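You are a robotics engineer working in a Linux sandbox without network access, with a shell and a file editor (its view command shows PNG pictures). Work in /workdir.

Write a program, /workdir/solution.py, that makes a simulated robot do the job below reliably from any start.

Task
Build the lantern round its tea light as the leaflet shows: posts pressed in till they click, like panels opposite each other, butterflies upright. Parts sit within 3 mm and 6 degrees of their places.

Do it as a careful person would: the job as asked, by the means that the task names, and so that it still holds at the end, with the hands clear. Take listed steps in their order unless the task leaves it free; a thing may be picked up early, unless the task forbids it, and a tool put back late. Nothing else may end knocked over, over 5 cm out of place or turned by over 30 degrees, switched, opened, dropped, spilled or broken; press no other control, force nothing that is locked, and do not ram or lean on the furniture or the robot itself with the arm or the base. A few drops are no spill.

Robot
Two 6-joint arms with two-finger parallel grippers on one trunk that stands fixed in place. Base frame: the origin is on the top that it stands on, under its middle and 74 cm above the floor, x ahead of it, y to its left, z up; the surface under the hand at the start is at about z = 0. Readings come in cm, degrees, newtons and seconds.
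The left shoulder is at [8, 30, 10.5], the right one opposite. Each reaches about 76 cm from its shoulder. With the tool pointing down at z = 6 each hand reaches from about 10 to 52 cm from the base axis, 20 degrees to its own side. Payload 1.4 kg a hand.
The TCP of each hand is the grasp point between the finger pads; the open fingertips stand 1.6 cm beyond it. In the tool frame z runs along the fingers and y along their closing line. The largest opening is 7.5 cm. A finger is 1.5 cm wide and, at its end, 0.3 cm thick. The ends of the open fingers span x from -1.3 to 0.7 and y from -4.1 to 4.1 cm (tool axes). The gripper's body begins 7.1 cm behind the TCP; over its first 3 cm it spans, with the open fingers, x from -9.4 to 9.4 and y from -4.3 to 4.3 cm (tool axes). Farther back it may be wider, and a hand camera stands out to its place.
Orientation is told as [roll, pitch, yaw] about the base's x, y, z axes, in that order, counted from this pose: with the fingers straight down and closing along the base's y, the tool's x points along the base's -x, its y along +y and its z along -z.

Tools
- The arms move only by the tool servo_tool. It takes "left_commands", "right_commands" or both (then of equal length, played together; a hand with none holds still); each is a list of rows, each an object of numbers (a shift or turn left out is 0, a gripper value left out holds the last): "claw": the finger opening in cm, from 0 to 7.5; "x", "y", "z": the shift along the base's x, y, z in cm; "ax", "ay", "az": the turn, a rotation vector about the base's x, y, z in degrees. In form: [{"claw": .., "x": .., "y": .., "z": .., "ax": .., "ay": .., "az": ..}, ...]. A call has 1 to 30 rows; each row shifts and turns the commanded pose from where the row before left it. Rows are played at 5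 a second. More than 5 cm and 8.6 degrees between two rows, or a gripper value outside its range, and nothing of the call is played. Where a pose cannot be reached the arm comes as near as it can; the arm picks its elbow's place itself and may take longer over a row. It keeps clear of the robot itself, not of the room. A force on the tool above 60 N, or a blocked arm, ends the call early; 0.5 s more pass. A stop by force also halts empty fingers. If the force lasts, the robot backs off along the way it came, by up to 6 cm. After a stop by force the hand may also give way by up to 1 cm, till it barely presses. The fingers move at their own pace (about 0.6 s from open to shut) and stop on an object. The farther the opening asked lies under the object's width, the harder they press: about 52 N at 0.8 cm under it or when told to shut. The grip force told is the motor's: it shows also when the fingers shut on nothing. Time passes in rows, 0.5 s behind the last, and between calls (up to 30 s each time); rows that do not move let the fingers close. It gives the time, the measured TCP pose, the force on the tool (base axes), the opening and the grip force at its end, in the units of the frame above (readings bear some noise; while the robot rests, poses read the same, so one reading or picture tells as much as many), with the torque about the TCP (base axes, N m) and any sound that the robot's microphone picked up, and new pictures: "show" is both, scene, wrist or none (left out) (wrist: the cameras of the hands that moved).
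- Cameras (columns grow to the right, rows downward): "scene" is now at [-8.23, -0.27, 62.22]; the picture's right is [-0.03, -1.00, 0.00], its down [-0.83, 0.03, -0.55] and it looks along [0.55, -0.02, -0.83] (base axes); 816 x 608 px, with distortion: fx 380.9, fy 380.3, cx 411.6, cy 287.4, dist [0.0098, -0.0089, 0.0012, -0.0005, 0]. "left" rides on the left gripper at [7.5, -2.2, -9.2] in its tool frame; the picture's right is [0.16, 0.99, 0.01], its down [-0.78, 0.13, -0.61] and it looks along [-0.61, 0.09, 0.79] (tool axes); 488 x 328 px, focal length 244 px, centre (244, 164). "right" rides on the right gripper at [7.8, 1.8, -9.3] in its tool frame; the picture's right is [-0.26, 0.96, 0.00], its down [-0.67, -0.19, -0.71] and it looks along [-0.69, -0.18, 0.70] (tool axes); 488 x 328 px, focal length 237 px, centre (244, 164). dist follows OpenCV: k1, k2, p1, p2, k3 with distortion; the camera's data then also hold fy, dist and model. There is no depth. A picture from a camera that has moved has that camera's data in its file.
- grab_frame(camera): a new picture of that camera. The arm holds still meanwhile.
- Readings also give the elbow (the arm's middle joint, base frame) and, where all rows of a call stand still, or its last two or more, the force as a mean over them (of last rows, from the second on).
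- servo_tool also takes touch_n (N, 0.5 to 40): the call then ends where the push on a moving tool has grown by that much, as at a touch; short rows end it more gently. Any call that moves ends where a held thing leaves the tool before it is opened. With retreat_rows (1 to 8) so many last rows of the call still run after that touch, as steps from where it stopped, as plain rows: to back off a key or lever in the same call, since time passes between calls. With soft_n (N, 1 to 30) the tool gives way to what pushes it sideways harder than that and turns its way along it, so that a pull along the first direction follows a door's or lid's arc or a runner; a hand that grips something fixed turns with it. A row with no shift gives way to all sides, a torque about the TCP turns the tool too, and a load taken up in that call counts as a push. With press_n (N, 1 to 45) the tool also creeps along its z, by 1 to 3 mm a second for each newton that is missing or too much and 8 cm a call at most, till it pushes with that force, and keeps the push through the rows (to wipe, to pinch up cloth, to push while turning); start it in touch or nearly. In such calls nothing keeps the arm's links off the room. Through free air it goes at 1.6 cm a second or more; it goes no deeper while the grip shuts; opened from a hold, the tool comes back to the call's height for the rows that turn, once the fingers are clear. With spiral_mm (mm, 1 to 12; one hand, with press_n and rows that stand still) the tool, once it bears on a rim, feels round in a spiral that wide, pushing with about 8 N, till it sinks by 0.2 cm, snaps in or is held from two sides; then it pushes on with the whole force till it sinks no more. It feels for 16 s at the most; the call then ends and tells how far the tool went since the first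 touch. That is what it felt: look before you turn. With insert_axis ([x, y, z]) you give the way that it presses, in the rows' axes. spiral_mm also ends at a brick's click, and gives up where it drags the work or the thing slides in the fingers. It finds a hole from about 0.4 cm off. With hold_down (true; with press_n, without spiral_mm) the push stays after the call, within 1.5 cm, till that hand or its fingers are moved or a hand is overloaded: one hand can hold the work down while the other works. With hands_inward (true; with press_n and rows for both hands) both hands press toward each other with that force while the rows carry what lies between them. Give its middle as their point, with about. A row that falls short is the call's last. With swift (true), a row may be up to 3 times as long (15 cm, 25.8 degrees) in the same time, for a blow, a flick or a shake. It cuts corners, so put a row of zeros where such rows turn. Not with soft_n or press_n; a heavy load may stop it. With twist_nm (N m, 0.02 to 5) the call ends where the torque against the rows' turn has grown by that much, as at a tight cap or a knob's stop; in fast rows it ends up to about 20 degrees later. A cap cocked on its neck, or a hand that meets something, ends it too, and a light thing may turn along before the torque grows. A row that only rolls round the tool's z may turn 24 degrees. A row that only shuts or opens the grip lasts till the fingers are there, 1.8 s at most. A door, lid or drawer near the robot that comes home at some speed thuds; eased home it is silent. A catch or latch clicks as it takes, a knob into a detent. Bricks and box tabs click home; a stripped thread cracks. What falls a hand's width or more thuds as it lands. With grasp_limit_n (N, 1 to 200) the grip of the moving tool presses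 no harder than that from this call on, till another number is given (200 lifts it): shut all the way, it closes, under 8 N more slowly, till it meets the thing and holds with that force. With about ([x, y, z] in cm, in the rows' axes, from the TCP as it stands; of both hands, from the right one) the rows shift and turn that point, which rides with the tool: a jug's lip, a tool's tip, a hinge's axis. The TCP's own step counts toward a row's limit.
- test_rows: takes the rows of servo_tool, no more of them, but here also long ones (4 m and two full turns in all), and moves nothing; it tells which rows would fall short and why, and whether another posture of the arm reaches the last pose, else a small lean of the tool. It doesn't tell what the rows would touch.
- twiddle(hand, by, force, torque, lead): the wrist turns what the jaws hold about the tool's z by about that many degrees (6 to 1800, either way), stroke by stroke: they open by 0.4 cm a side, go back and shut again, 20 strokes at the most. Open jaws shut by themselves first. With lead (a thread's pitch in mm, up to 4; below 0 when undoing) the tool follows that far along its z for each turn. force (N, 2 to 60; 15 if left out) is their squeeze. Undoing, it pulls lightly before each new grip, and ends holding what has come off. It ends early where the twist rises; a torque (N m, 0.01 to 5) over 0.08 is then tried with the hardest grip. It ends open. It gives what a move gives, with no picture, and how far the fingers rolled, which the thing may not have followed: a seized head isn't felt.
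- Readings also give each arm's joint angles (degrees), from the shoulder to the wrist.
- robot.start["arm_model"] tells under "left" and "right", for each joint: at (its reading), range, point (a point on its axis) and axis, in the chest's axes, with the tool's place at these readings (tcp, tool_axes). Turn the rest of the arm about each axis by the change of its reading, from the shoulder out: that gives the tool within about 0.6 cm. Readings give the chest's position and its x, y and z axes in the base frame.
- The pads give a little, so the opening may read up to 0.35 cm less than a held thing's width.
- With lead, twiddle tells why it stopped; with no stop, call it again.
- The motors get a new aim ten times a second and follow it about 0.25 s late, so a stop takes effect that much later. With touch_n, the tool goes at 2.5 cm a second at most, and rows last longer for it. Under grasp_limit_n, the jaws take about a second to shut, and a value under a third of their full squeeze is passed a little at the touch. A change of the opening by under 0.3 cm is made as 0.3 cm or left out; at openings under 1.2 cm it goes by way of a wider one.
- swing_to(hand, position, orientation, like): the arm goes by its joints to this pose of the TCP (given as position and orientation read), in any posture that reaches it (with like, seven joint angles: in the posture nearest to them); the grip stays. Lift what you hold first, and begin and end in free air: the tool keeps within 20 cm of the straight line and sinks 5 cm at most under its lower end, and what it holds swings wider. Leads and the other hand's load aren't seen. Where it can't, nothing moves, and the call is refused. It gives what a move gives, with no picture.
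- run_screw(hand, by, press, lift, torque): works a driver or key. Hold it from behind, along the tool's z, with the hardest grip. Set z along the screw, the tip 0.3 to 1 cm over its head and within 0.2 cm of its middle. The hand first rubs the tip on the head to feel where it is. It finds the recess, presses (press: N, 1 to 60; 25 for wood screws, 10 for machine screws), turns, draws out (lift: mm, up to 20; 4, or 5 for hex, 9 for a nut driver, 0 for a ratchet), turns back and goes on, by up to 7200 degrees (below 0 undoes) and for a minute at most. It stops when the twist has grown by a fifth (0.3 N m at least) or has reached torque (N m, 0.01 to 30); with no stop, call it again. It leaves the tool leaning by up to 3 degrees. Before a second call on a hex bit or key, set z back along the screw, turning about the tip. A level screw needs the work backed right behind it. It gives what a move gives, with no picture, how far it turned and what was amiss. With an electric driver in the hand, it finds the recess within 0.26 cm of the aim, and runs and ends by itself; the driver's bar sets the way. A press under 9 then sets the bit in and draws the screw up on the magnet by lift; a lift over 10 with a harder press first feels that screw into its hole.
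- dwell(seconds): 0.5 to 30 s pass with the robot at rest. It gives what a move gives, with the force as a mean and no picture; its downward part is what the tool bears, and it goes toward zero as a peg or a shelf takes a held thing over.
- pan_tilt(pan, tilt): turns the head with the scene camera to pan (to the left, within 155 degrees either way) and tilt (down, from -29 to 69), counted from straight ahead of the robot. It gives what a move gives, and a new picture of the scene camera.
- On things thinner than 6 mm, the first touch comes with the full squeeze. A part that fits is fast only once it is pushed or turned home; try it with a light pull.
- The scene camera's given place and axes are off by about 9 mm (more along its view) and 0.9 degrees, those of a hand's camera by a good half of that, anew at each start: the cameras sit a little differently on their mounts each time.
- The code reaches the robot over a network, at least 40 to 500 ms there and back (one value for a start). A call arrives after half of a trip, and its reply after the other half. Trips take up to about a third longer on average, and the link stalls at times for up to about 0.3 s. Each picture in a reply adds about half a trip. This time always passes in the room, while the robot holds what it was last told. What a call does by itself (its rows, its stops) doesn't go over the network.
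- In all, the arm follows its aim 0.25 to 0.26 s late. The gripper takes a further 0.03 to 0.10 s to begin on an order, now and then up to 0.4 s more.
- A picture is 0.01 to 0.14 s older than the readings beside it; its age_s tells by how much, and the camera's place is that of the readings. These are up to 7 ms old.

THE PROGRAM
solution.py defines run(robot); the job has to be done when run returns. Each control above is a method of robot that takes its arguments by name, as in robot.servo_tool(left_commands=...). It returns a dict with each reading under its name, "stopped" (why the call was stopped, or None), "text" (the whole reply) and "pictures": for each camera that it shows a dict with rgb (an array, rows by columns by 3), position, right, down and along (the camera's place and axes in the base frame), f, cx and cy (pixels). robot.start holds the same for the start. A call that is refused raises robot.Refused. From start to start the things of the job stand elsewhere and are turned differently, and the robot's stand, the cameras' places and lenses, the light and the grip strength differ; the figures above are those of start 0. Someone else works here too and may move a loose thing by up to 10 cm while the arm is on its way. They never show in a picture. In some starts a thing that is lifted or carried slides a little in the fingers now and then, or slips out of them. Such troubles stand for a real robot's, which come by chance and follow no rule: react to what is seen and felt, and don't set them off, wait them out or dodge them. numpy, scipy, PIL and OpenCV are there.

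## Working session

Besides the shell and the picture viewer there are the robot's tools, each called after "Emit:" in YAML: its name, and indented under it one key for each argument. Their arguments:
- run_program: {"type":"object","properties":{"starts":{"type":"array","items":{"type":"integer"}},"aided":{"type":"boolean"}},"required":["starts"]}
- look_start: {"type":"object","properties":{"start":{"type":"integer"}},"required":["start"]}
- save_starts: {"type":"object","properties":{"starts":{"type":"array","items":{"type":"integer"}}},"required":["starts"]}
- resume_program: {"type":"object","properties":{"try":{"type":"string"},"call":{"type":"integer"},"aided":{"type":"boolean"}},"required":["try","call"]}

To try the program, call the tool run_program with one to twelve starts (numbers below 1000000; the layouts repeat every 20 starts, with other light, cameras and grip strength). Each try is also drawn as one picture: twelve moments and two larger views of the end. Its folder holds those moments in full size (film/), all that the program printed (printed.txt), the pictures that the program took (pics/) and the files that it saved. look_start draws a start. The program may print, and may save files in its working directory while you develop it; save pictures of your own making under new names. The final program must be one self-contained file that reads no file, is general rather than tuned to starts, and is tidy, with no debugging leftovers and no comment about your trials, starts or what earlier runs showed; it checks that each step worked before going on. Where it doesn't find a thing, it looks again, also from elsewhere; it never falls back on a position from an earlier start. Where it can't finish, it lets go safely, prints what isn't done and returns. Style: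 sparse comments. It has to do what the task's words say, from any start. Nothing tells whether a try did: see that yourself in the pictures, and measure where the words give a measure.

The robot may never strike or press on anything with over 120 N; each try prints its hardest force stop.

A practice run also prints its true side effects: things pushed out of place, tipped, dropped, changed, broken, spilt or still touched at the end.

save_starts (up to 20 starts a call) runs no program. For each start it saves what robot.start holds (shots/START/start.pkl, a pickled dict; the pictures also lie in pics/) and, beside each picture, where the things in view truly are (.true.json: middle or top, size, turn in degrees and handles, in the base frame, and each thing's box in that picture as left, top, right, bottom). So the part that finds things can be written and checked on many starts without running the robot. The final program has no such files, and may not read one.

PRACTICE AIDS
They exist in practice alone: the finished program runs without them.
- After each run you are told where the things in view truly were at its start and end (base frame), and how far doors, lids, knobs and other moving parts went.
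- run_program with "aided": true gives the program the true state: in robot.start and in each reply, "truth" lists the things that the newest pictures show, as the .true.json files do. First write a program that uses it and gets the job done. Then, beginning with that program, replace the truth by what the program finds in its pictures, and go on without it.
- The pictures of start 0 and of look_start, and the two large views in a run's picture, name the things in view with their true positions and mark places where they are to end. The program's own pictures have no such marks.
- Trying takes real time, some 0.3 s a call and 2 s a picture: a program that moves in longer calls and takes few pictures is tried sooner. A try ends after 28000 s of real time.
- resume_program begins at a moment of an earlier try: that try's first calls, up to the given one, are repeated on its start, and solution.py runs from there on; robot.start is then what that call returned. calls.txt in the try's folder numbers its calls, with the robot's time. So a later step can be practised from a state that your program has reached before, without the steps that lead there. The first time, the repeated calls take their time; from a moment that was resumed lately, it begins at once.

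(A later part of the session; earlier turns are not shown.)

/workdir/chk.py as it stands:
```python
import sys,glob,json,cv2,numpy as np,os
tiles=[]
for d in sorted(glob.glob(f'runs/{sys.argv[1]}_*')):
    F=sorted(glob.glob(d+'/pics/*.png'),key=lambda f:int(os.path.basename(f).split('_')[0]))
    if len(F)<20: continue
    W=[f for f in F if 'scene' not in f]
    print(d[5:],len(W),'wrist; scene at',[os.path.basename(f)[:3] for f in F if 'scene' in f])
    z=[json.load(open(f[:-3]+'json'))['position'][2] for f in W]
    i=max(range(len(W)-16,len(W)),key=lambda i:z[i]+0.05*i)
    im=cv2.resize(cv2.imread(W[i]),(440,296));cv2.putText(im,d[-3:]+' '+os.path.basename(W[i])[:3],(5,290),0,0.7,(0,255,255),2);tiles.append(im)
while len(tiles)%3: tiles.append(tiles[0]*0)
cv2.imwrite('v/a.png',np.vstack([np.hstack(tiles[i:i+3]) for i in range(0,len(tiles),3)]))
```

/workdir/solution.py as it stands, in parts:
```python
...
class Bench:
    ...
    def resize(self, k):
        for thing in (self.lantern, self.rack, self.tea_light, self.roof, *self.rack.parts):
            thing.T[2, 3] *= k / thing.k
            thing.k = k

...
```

View /workdir/v/b.png

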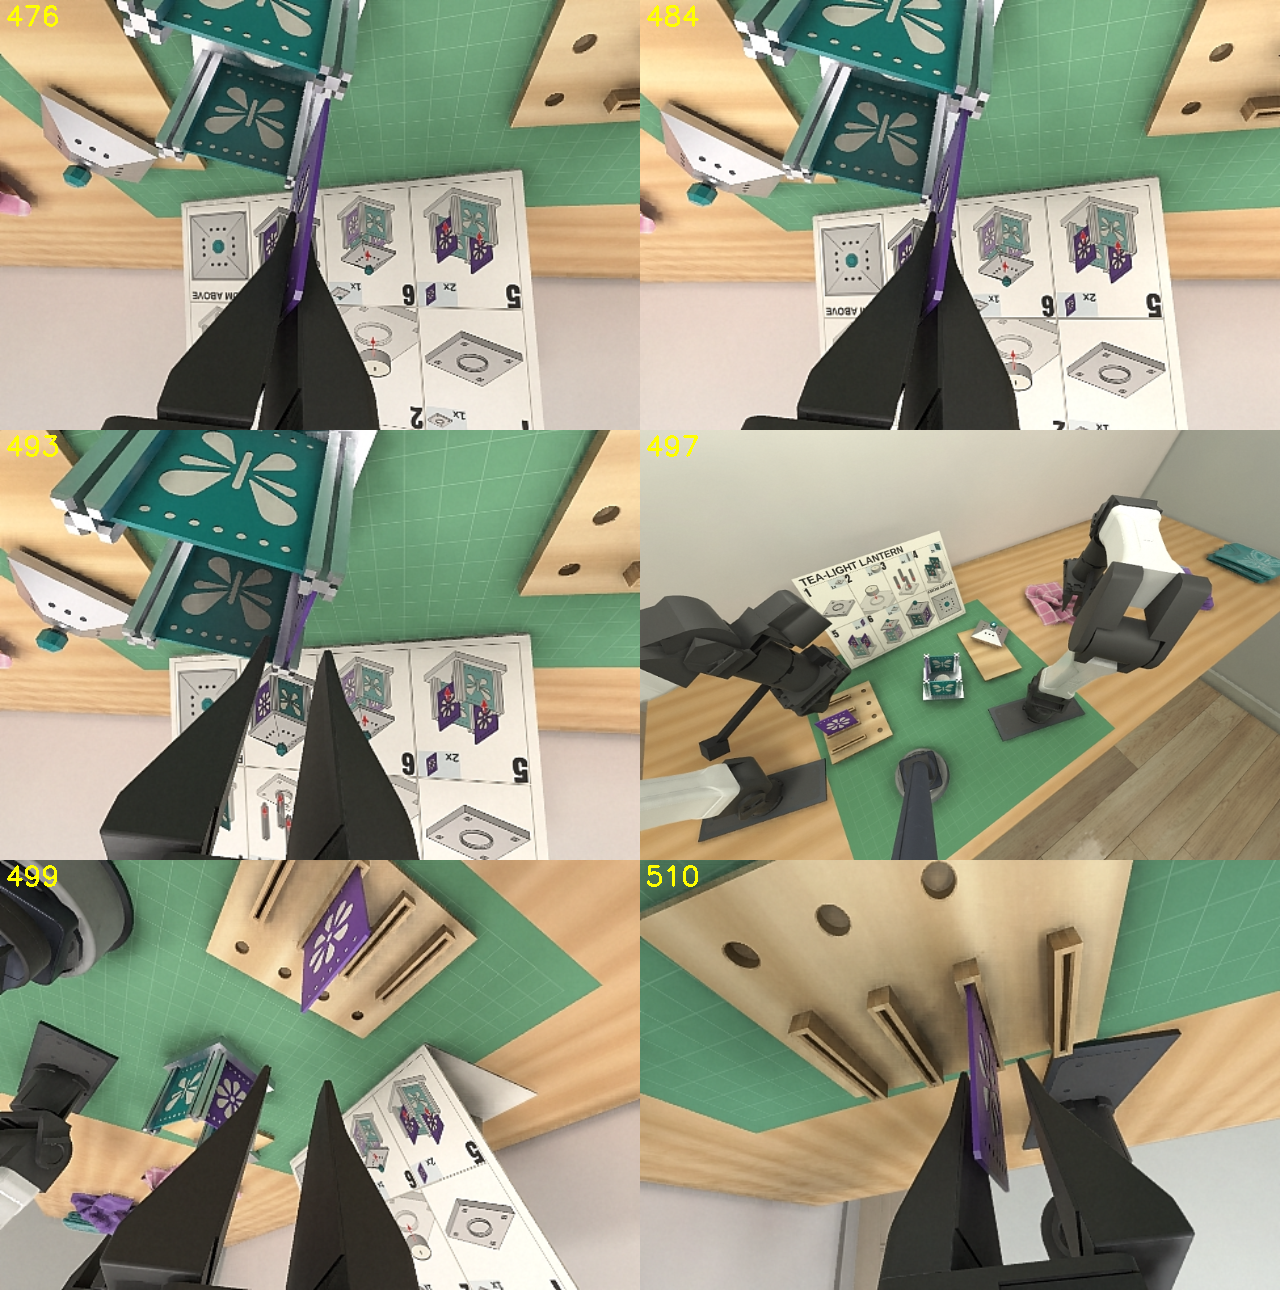

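```bash
cd /workdir && python3 chk.py 059; head -5 runs/059_start251/calls.txt | cut -c1-250; for d in runs/059_start*; do echo "$d clicks $(grep -ci click $d/calls.txt) thud $(grep -ci thud $d/calls.txt) left $(grep -ciE 'slip|has left|leaves' $d/calls.txt)"; done; for s in 285 287; do ls runs/059_start$s/pics | grep png | sort -n | tail -32 | tr '\n' ' '; echo; done
```

```text
059_start251 108 wrist; scene at ['000', '001', '004', '005', '006', '007', '023', '485', '488', '531', '559', '562']
059_start280 114 wrist; scene at ['000', '001', '004', '005', '006', '007', '023', '490', '510', '513']
059_start281 113 wrist; scene at ['000', '001', '004', '005', '006', '007', '024', '027', '498']
059_start282 113 wrist; scene at ['000', '001', '004', '005', '006', '007', '023', '535', '553', '557', '560', '563']
059_start283 137 wrist; scene at ['000', '001', '004', '005', '006', '007', '024', '217', '331', '335', '617', '635', '641', '644']
059_start284 115 wrist; scene at ['000', '001', '004', '005', '006', '007', '023', '615', '631', '641', '644']
059_start285 118 wrist; scene at ['000', '001', '004', '005', '006', '007', '024', '048', '559', '562', '578', '595', '598']
059_start286 111 wrist; scene at ['000', '001', '004', '005', '006', '007', '023', '517']
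059_start287 114 wrist; scene at ['000', '001', '004', '005', '006', '007', '024', '538', '558', '572', '589', '605', '608']
059_start290 113 wrist; scene at ['000', '001', '004', '005', '006', '007', '023', '494']
059_start291 106 wrist; scene at ['000', '001', '004', '005', '006', '007', '023', '411', '431', '434']
059_start294 104 wrist; scene at ['000', '001', '004', '005', '006', '007', '023', '459', '463']
1 0.1 s grab_frame
2 0.4 s grab_frame
3 0.6 s grab_frame
4 0.8 s grab_frame
5 1.2 s grab_frame
runs/059_start251 clicks 0 thud 0 left 0
runs/059_start280 clicks 0 thud 0 left 0
runs/059_start281 clicks 0 thud 0 left 0
runs/059_start282 clicks 0 thud 0 left 0
runs/059_start283 clicks 0 thud 0 left 0
runs/059_start284 clicks 0 thud 0 left 0
runs/059_start285 clicks 0 thud 0 left 0
runs/059_start286 clicks 0 thud 0 left 0
runs/059_start287 clicks 0 thud 0 left 0
runs/059_start290 clicks 0 thud 0 left 0
runs/059_start291 clicks 0 thud 0 left 0
runs/059_start294 clicks 0 thud 0 left 0
460_right.png 464_right.png 473_right.png 475_right.png 477_right.png 481_right.png 487_right.png 489_right.png 499_right.png 502_right.png 504_right.png 508_right.png 523_right.png 526_right.png 528_right.png 544_right.png 546_right.png 548_right.png 558_right.png 559_scene.png 562_scene.png 564_right.png 566_right.png 568_right.png 575_right.png 577_right.png 578_scene.png 594_right.png 595_scene.png 597_right.png 598_scene.png 603_right.png 
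472_right.png 478_right.png 480_right.png 489_right.png 492_right.png 495_right.png 499_right.png 505_right.png 507_right.png 509_right.png 526_right.png 528_right.png 537_right.png 538_scene.png 541_right.png 543_right.png 546_right.png 555_right.png 558_scene.png 561_right.png 563_right.png 565_right.png 569_right.png 571_right.png 572_scene.png 588_right.png 589_scene.png 604_right.png 605_scene.png 607_right.png 608_scene.png 613_right.png 
```

View /workdir/v/a.png

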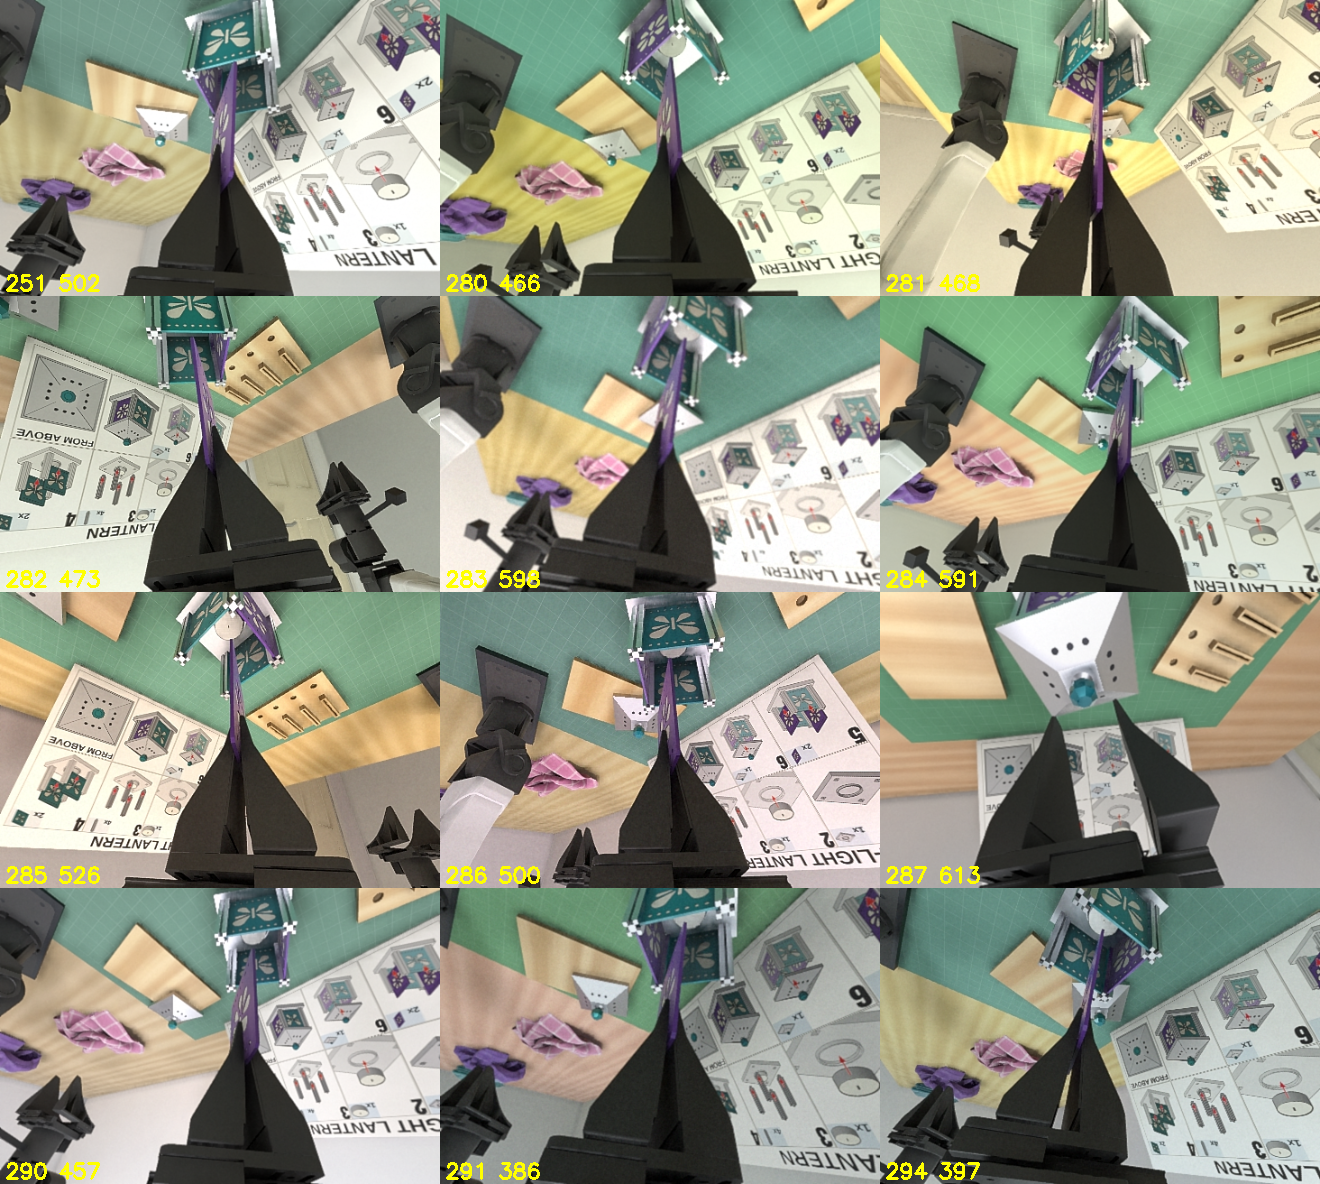

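View /workdir/runs/059_start285/film.png

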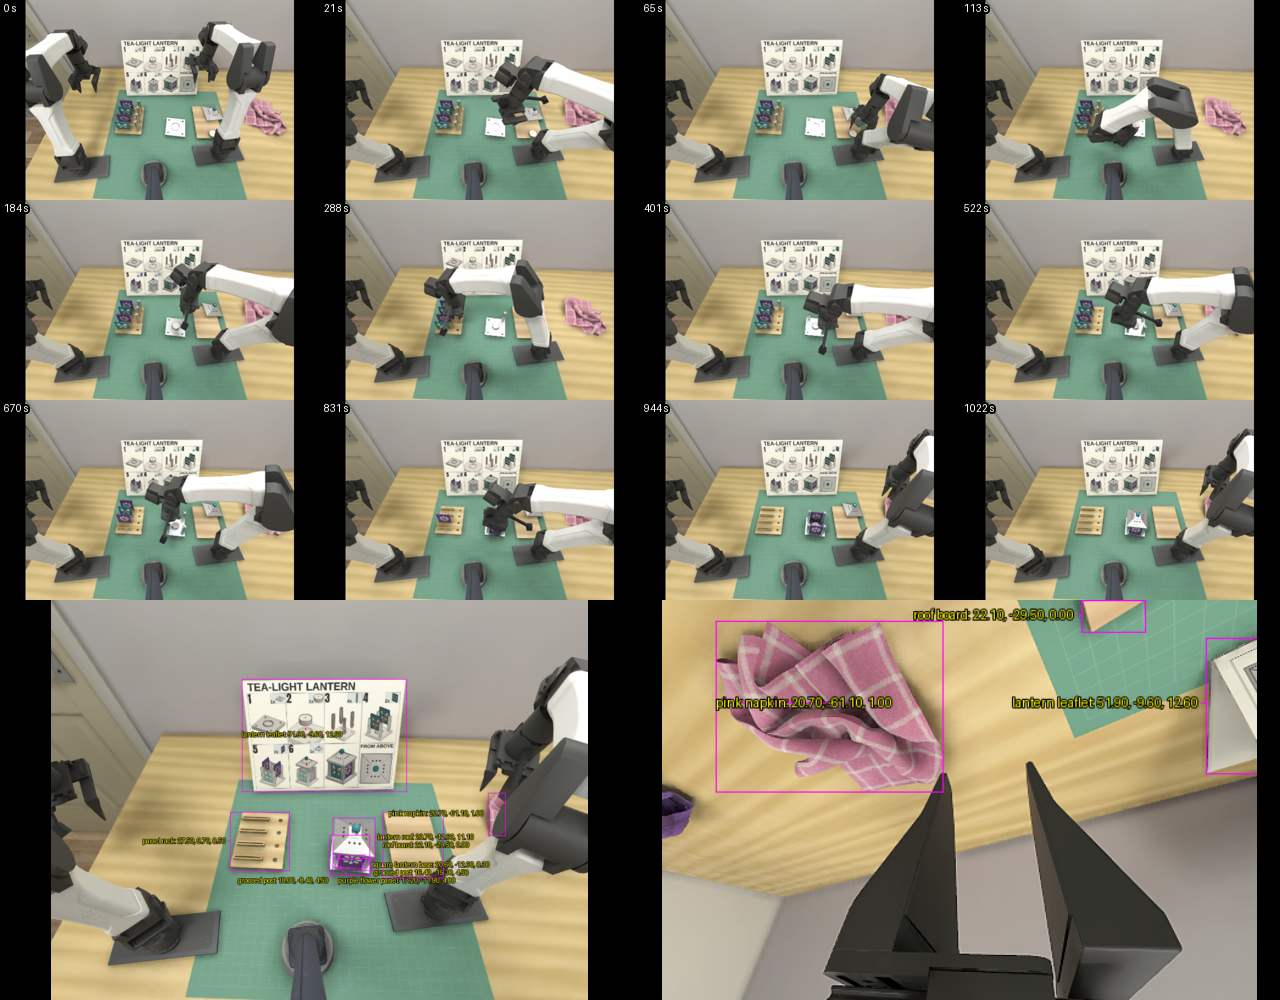

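```bash
cd /workdir && cmp solution.py final_v16.py && echo "solution = v16" && cat > strip.py <<'E'
import sys,glob,os,cv2,numpy as np
out=sys.argv[1];ims=[]
for spec in sys.argv[2:]:
    s,a,b=spec.split(':')
    F=sorted(glob.glob(f'runs/059_start{s}/pics/*.png'),key=lambda f:int(os.path.basename(f).split('_')[0]))
    for f in F:
        n=int(os.path.basename(f).split('_')[0])
        if int(a)<=n<=int(b):
            im=cv2.resize(cv2.imread(f),(366,246));cv2.putText(im,f'{s} {n}',(5,238),0,0.7,(0,255,255),2);ims.append(im)
while len(ims)%5: ims.append(ims[0]*0)
cv2.imwrite(f'v/{out}.png',np.vstack([np.hstack(ims[i:i+5]) for i in range(0,len(ims),5)]));print(len(ims))
E
python3 strip.py b 283:185:240 283:305:345; python3 strip.py c 287:526:613 285:24:75
```

```text
solution = v16
25
35
```

View /workdir/v/b.png

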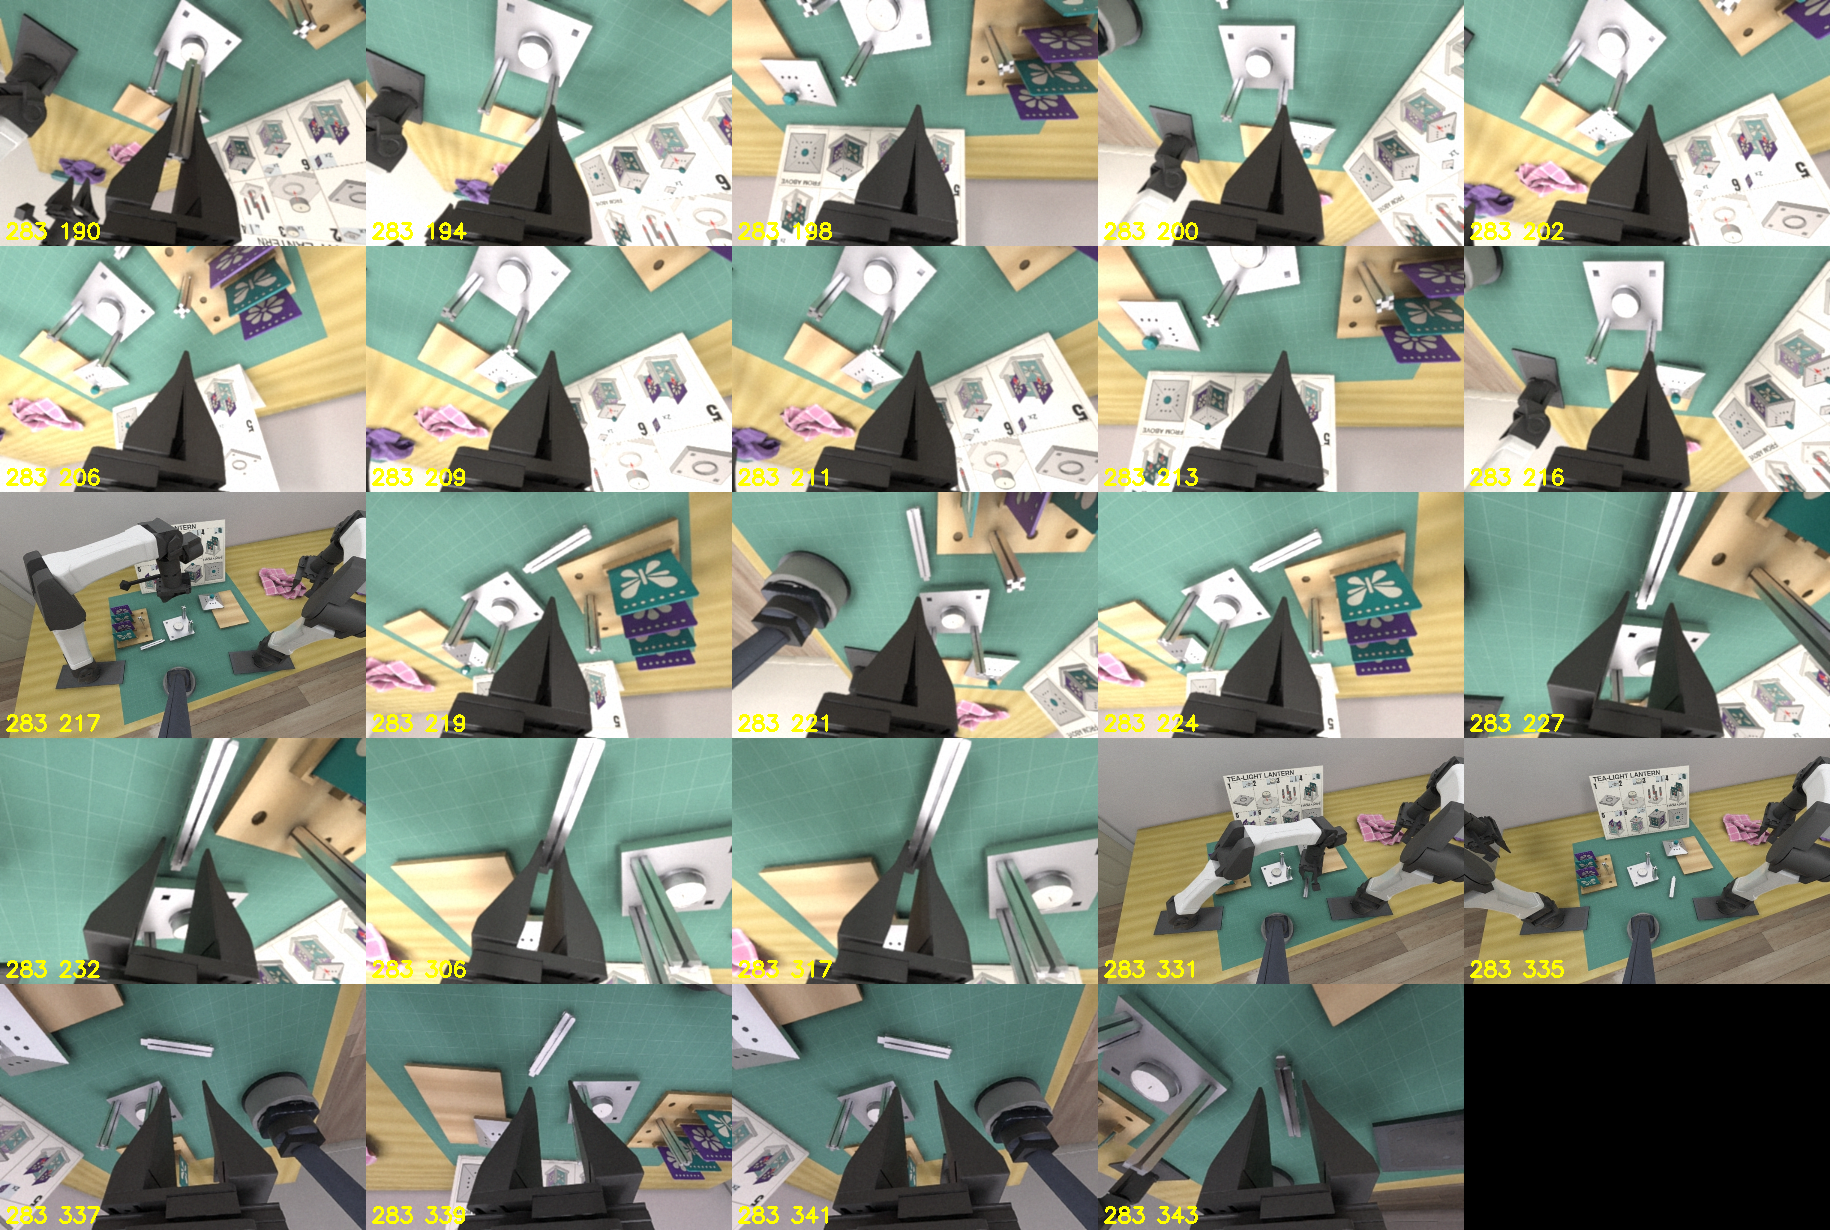

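View /workdir/v/c.png

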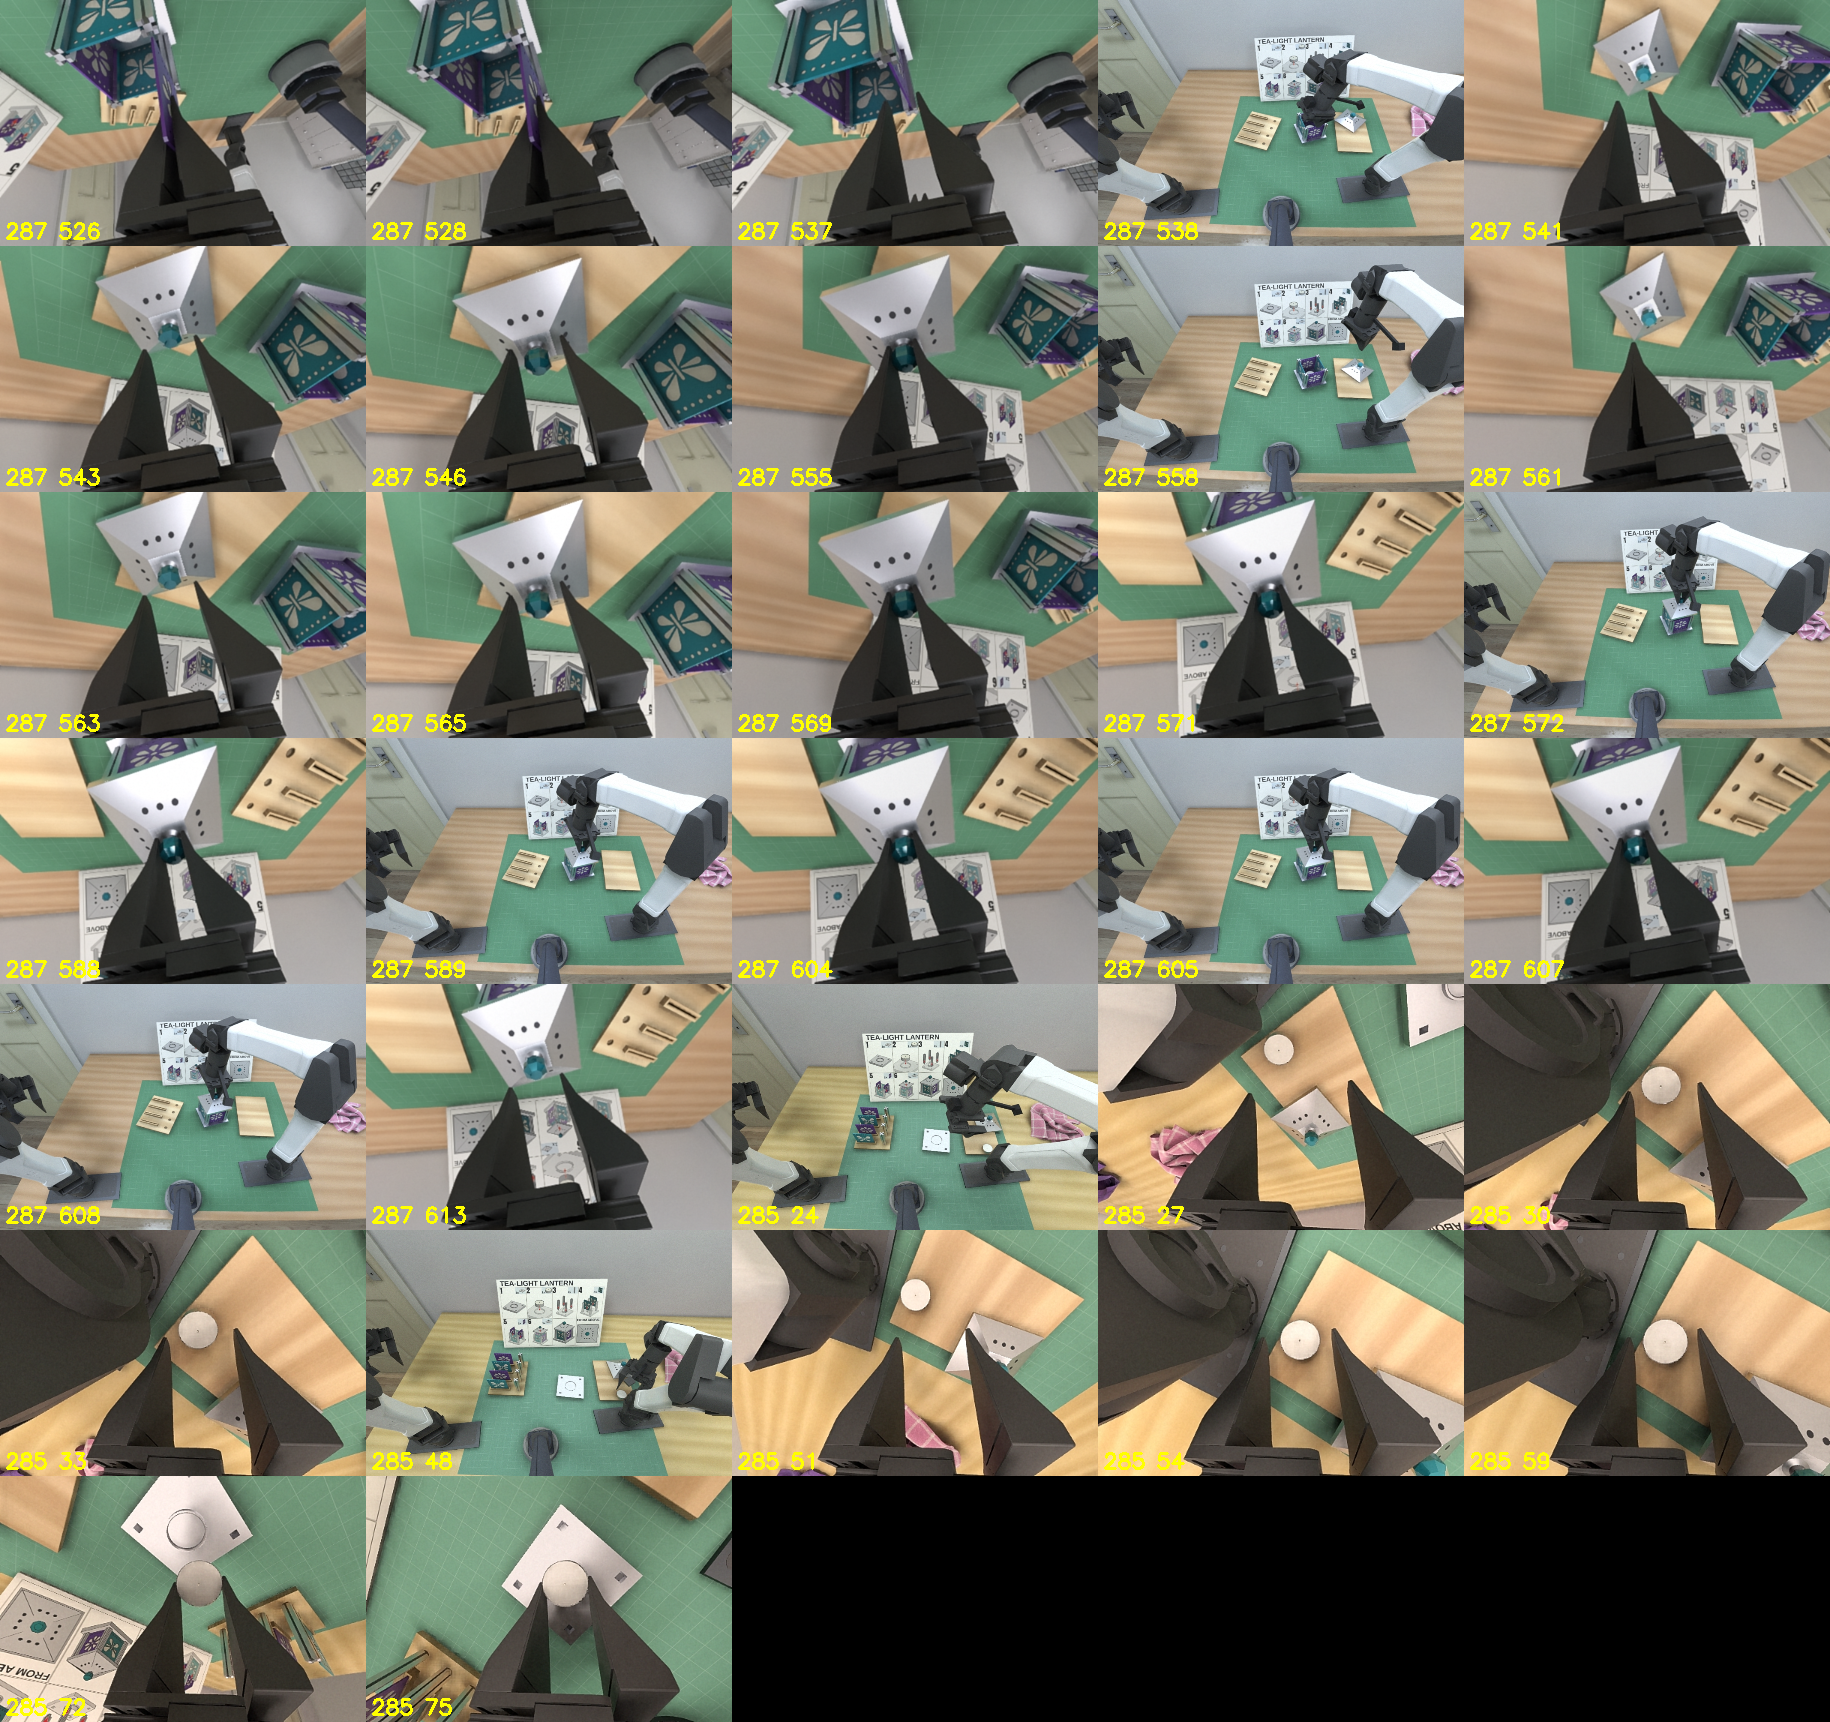

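```bash
cd /workdir && python3 strip.py b 285:548:566 251:480:495 294:455:468 281:24:33 283:233:305 283:345:395; grep -nE "^(import|from) " solution.py; grep -nE "print\(|open\(|truth|trace|imwrite|\.save|np\.load" solution.py; echo comments:; grep -nE "#" solution.py | cut -c1-160; tail -22 solution.py
```

```text
40
7:import re
8:from contextlib import suppress
9:from functools import lru_cache
10:from itertools import islice, product
12:import cv2
13:import numpy as np
14:from scipy.spatial.transform import Rotation
2406:        print(f"Stopped: {trouble}. Not built in: {', '.join(to_do)}.")
2411:        print(f"The hands are not cleared away: {trouble}.")
2413:        print("The lantern is built.")
comments:
16:# ---------------------------------------------------------------- geometry
160:# ---------------------------------------------------------------- pictures
281:    # Unlike grain, a line goes on to either side.
361:# ---------------------------------------------------------------- where an arm truly is
524:# ---------------------------------------------------------------- fitting edge models
651:# ---------------------------------------------------------------- the things of the kit
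1272:# ---------------------------------------------------------------- moving an arm
1300:    MOTOR = 8.5  # how far the motor behind the wrist stands out
1570:# ---------------------------------------------------------------- knowing the bench
1808:# ---------------------------------------------------------------- building
1967:            # Near the base the post mirrors it, and its tip does not stand out.
        if self.busy:
            self.back_off()
            if self.held:
                self.set_down(self.busy, self.held)
            self.park(self.busy)


def run(robot):
    to_do = ["tea light"] + ["post"] * 4 + ["teal panel"] * 2 + ["purple panel"] * 2 + ["roof"]
    builder = None
    try:
        builder = Builder(robot)
        builder.build(to_do)
    except Exception as trouble:
        print(f"Stopped: {trouble}. Not built in: {', '.join(to_do)}.")
    try:
        if builder:
            builder.leave()
    except Exception as trouble:
        print(f"The hands are not cleared away: {trouble}.")
    if not to_do:
        print("The lantern is built.")
```

View /workdir/v/b.png

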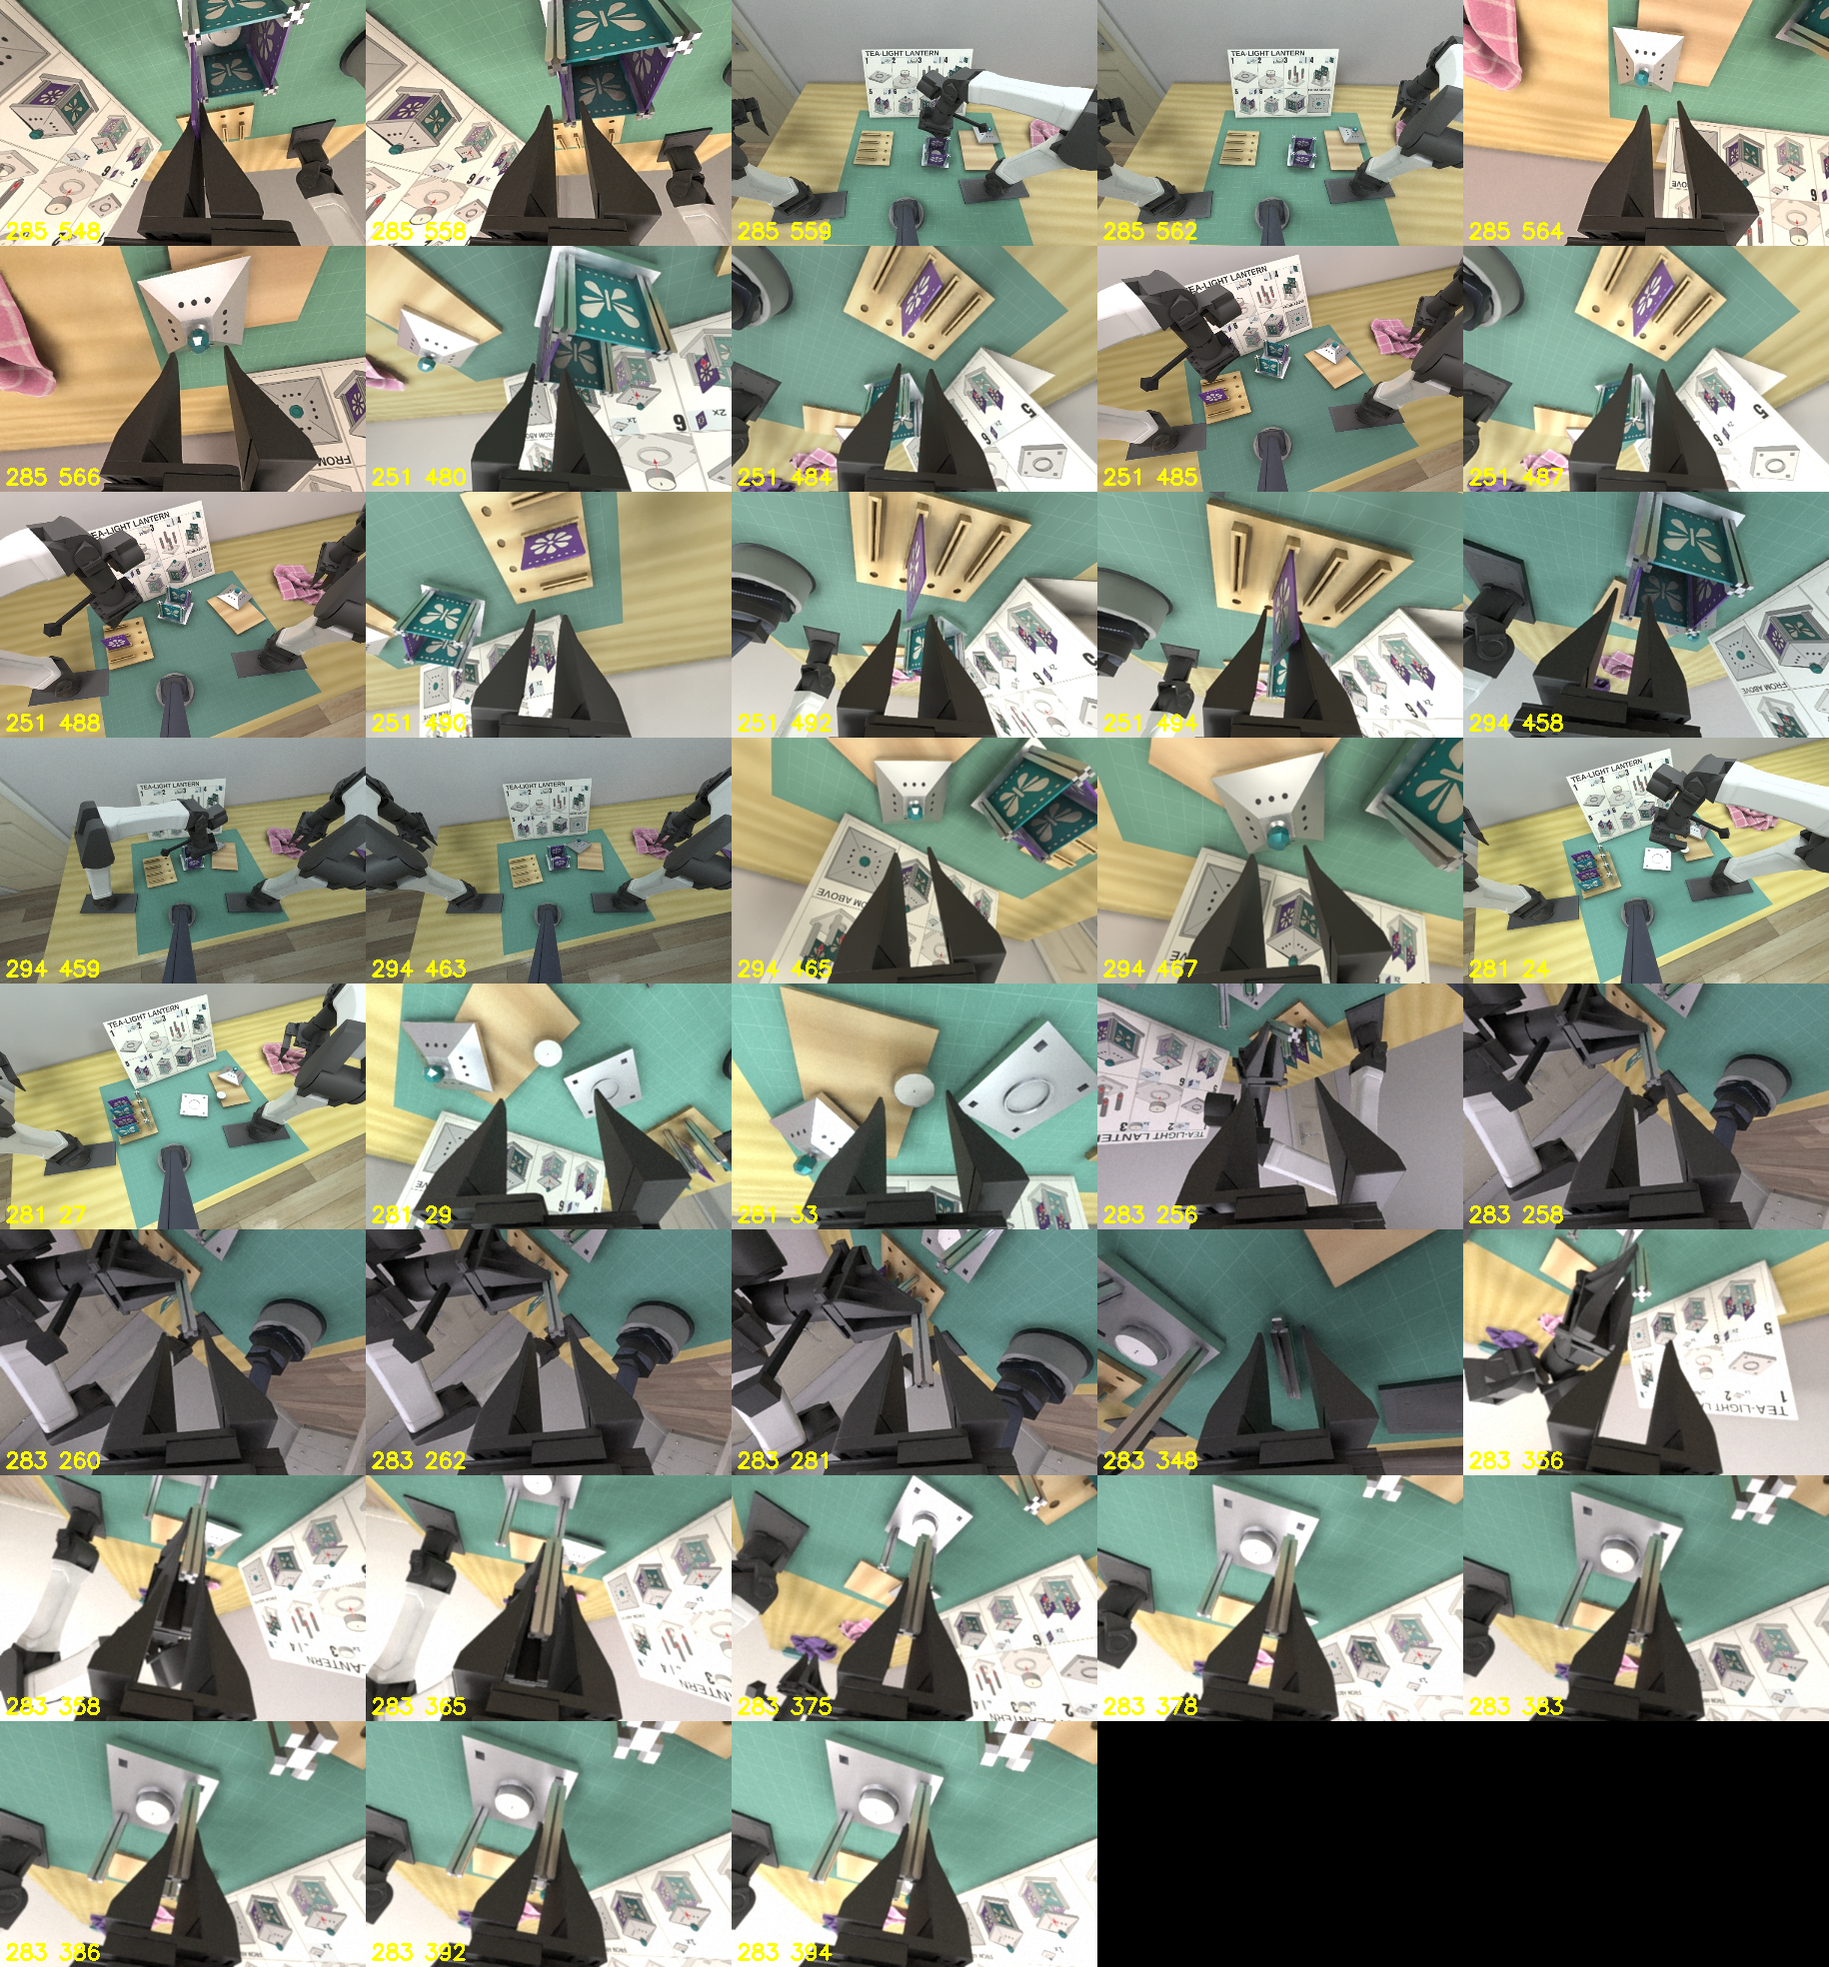

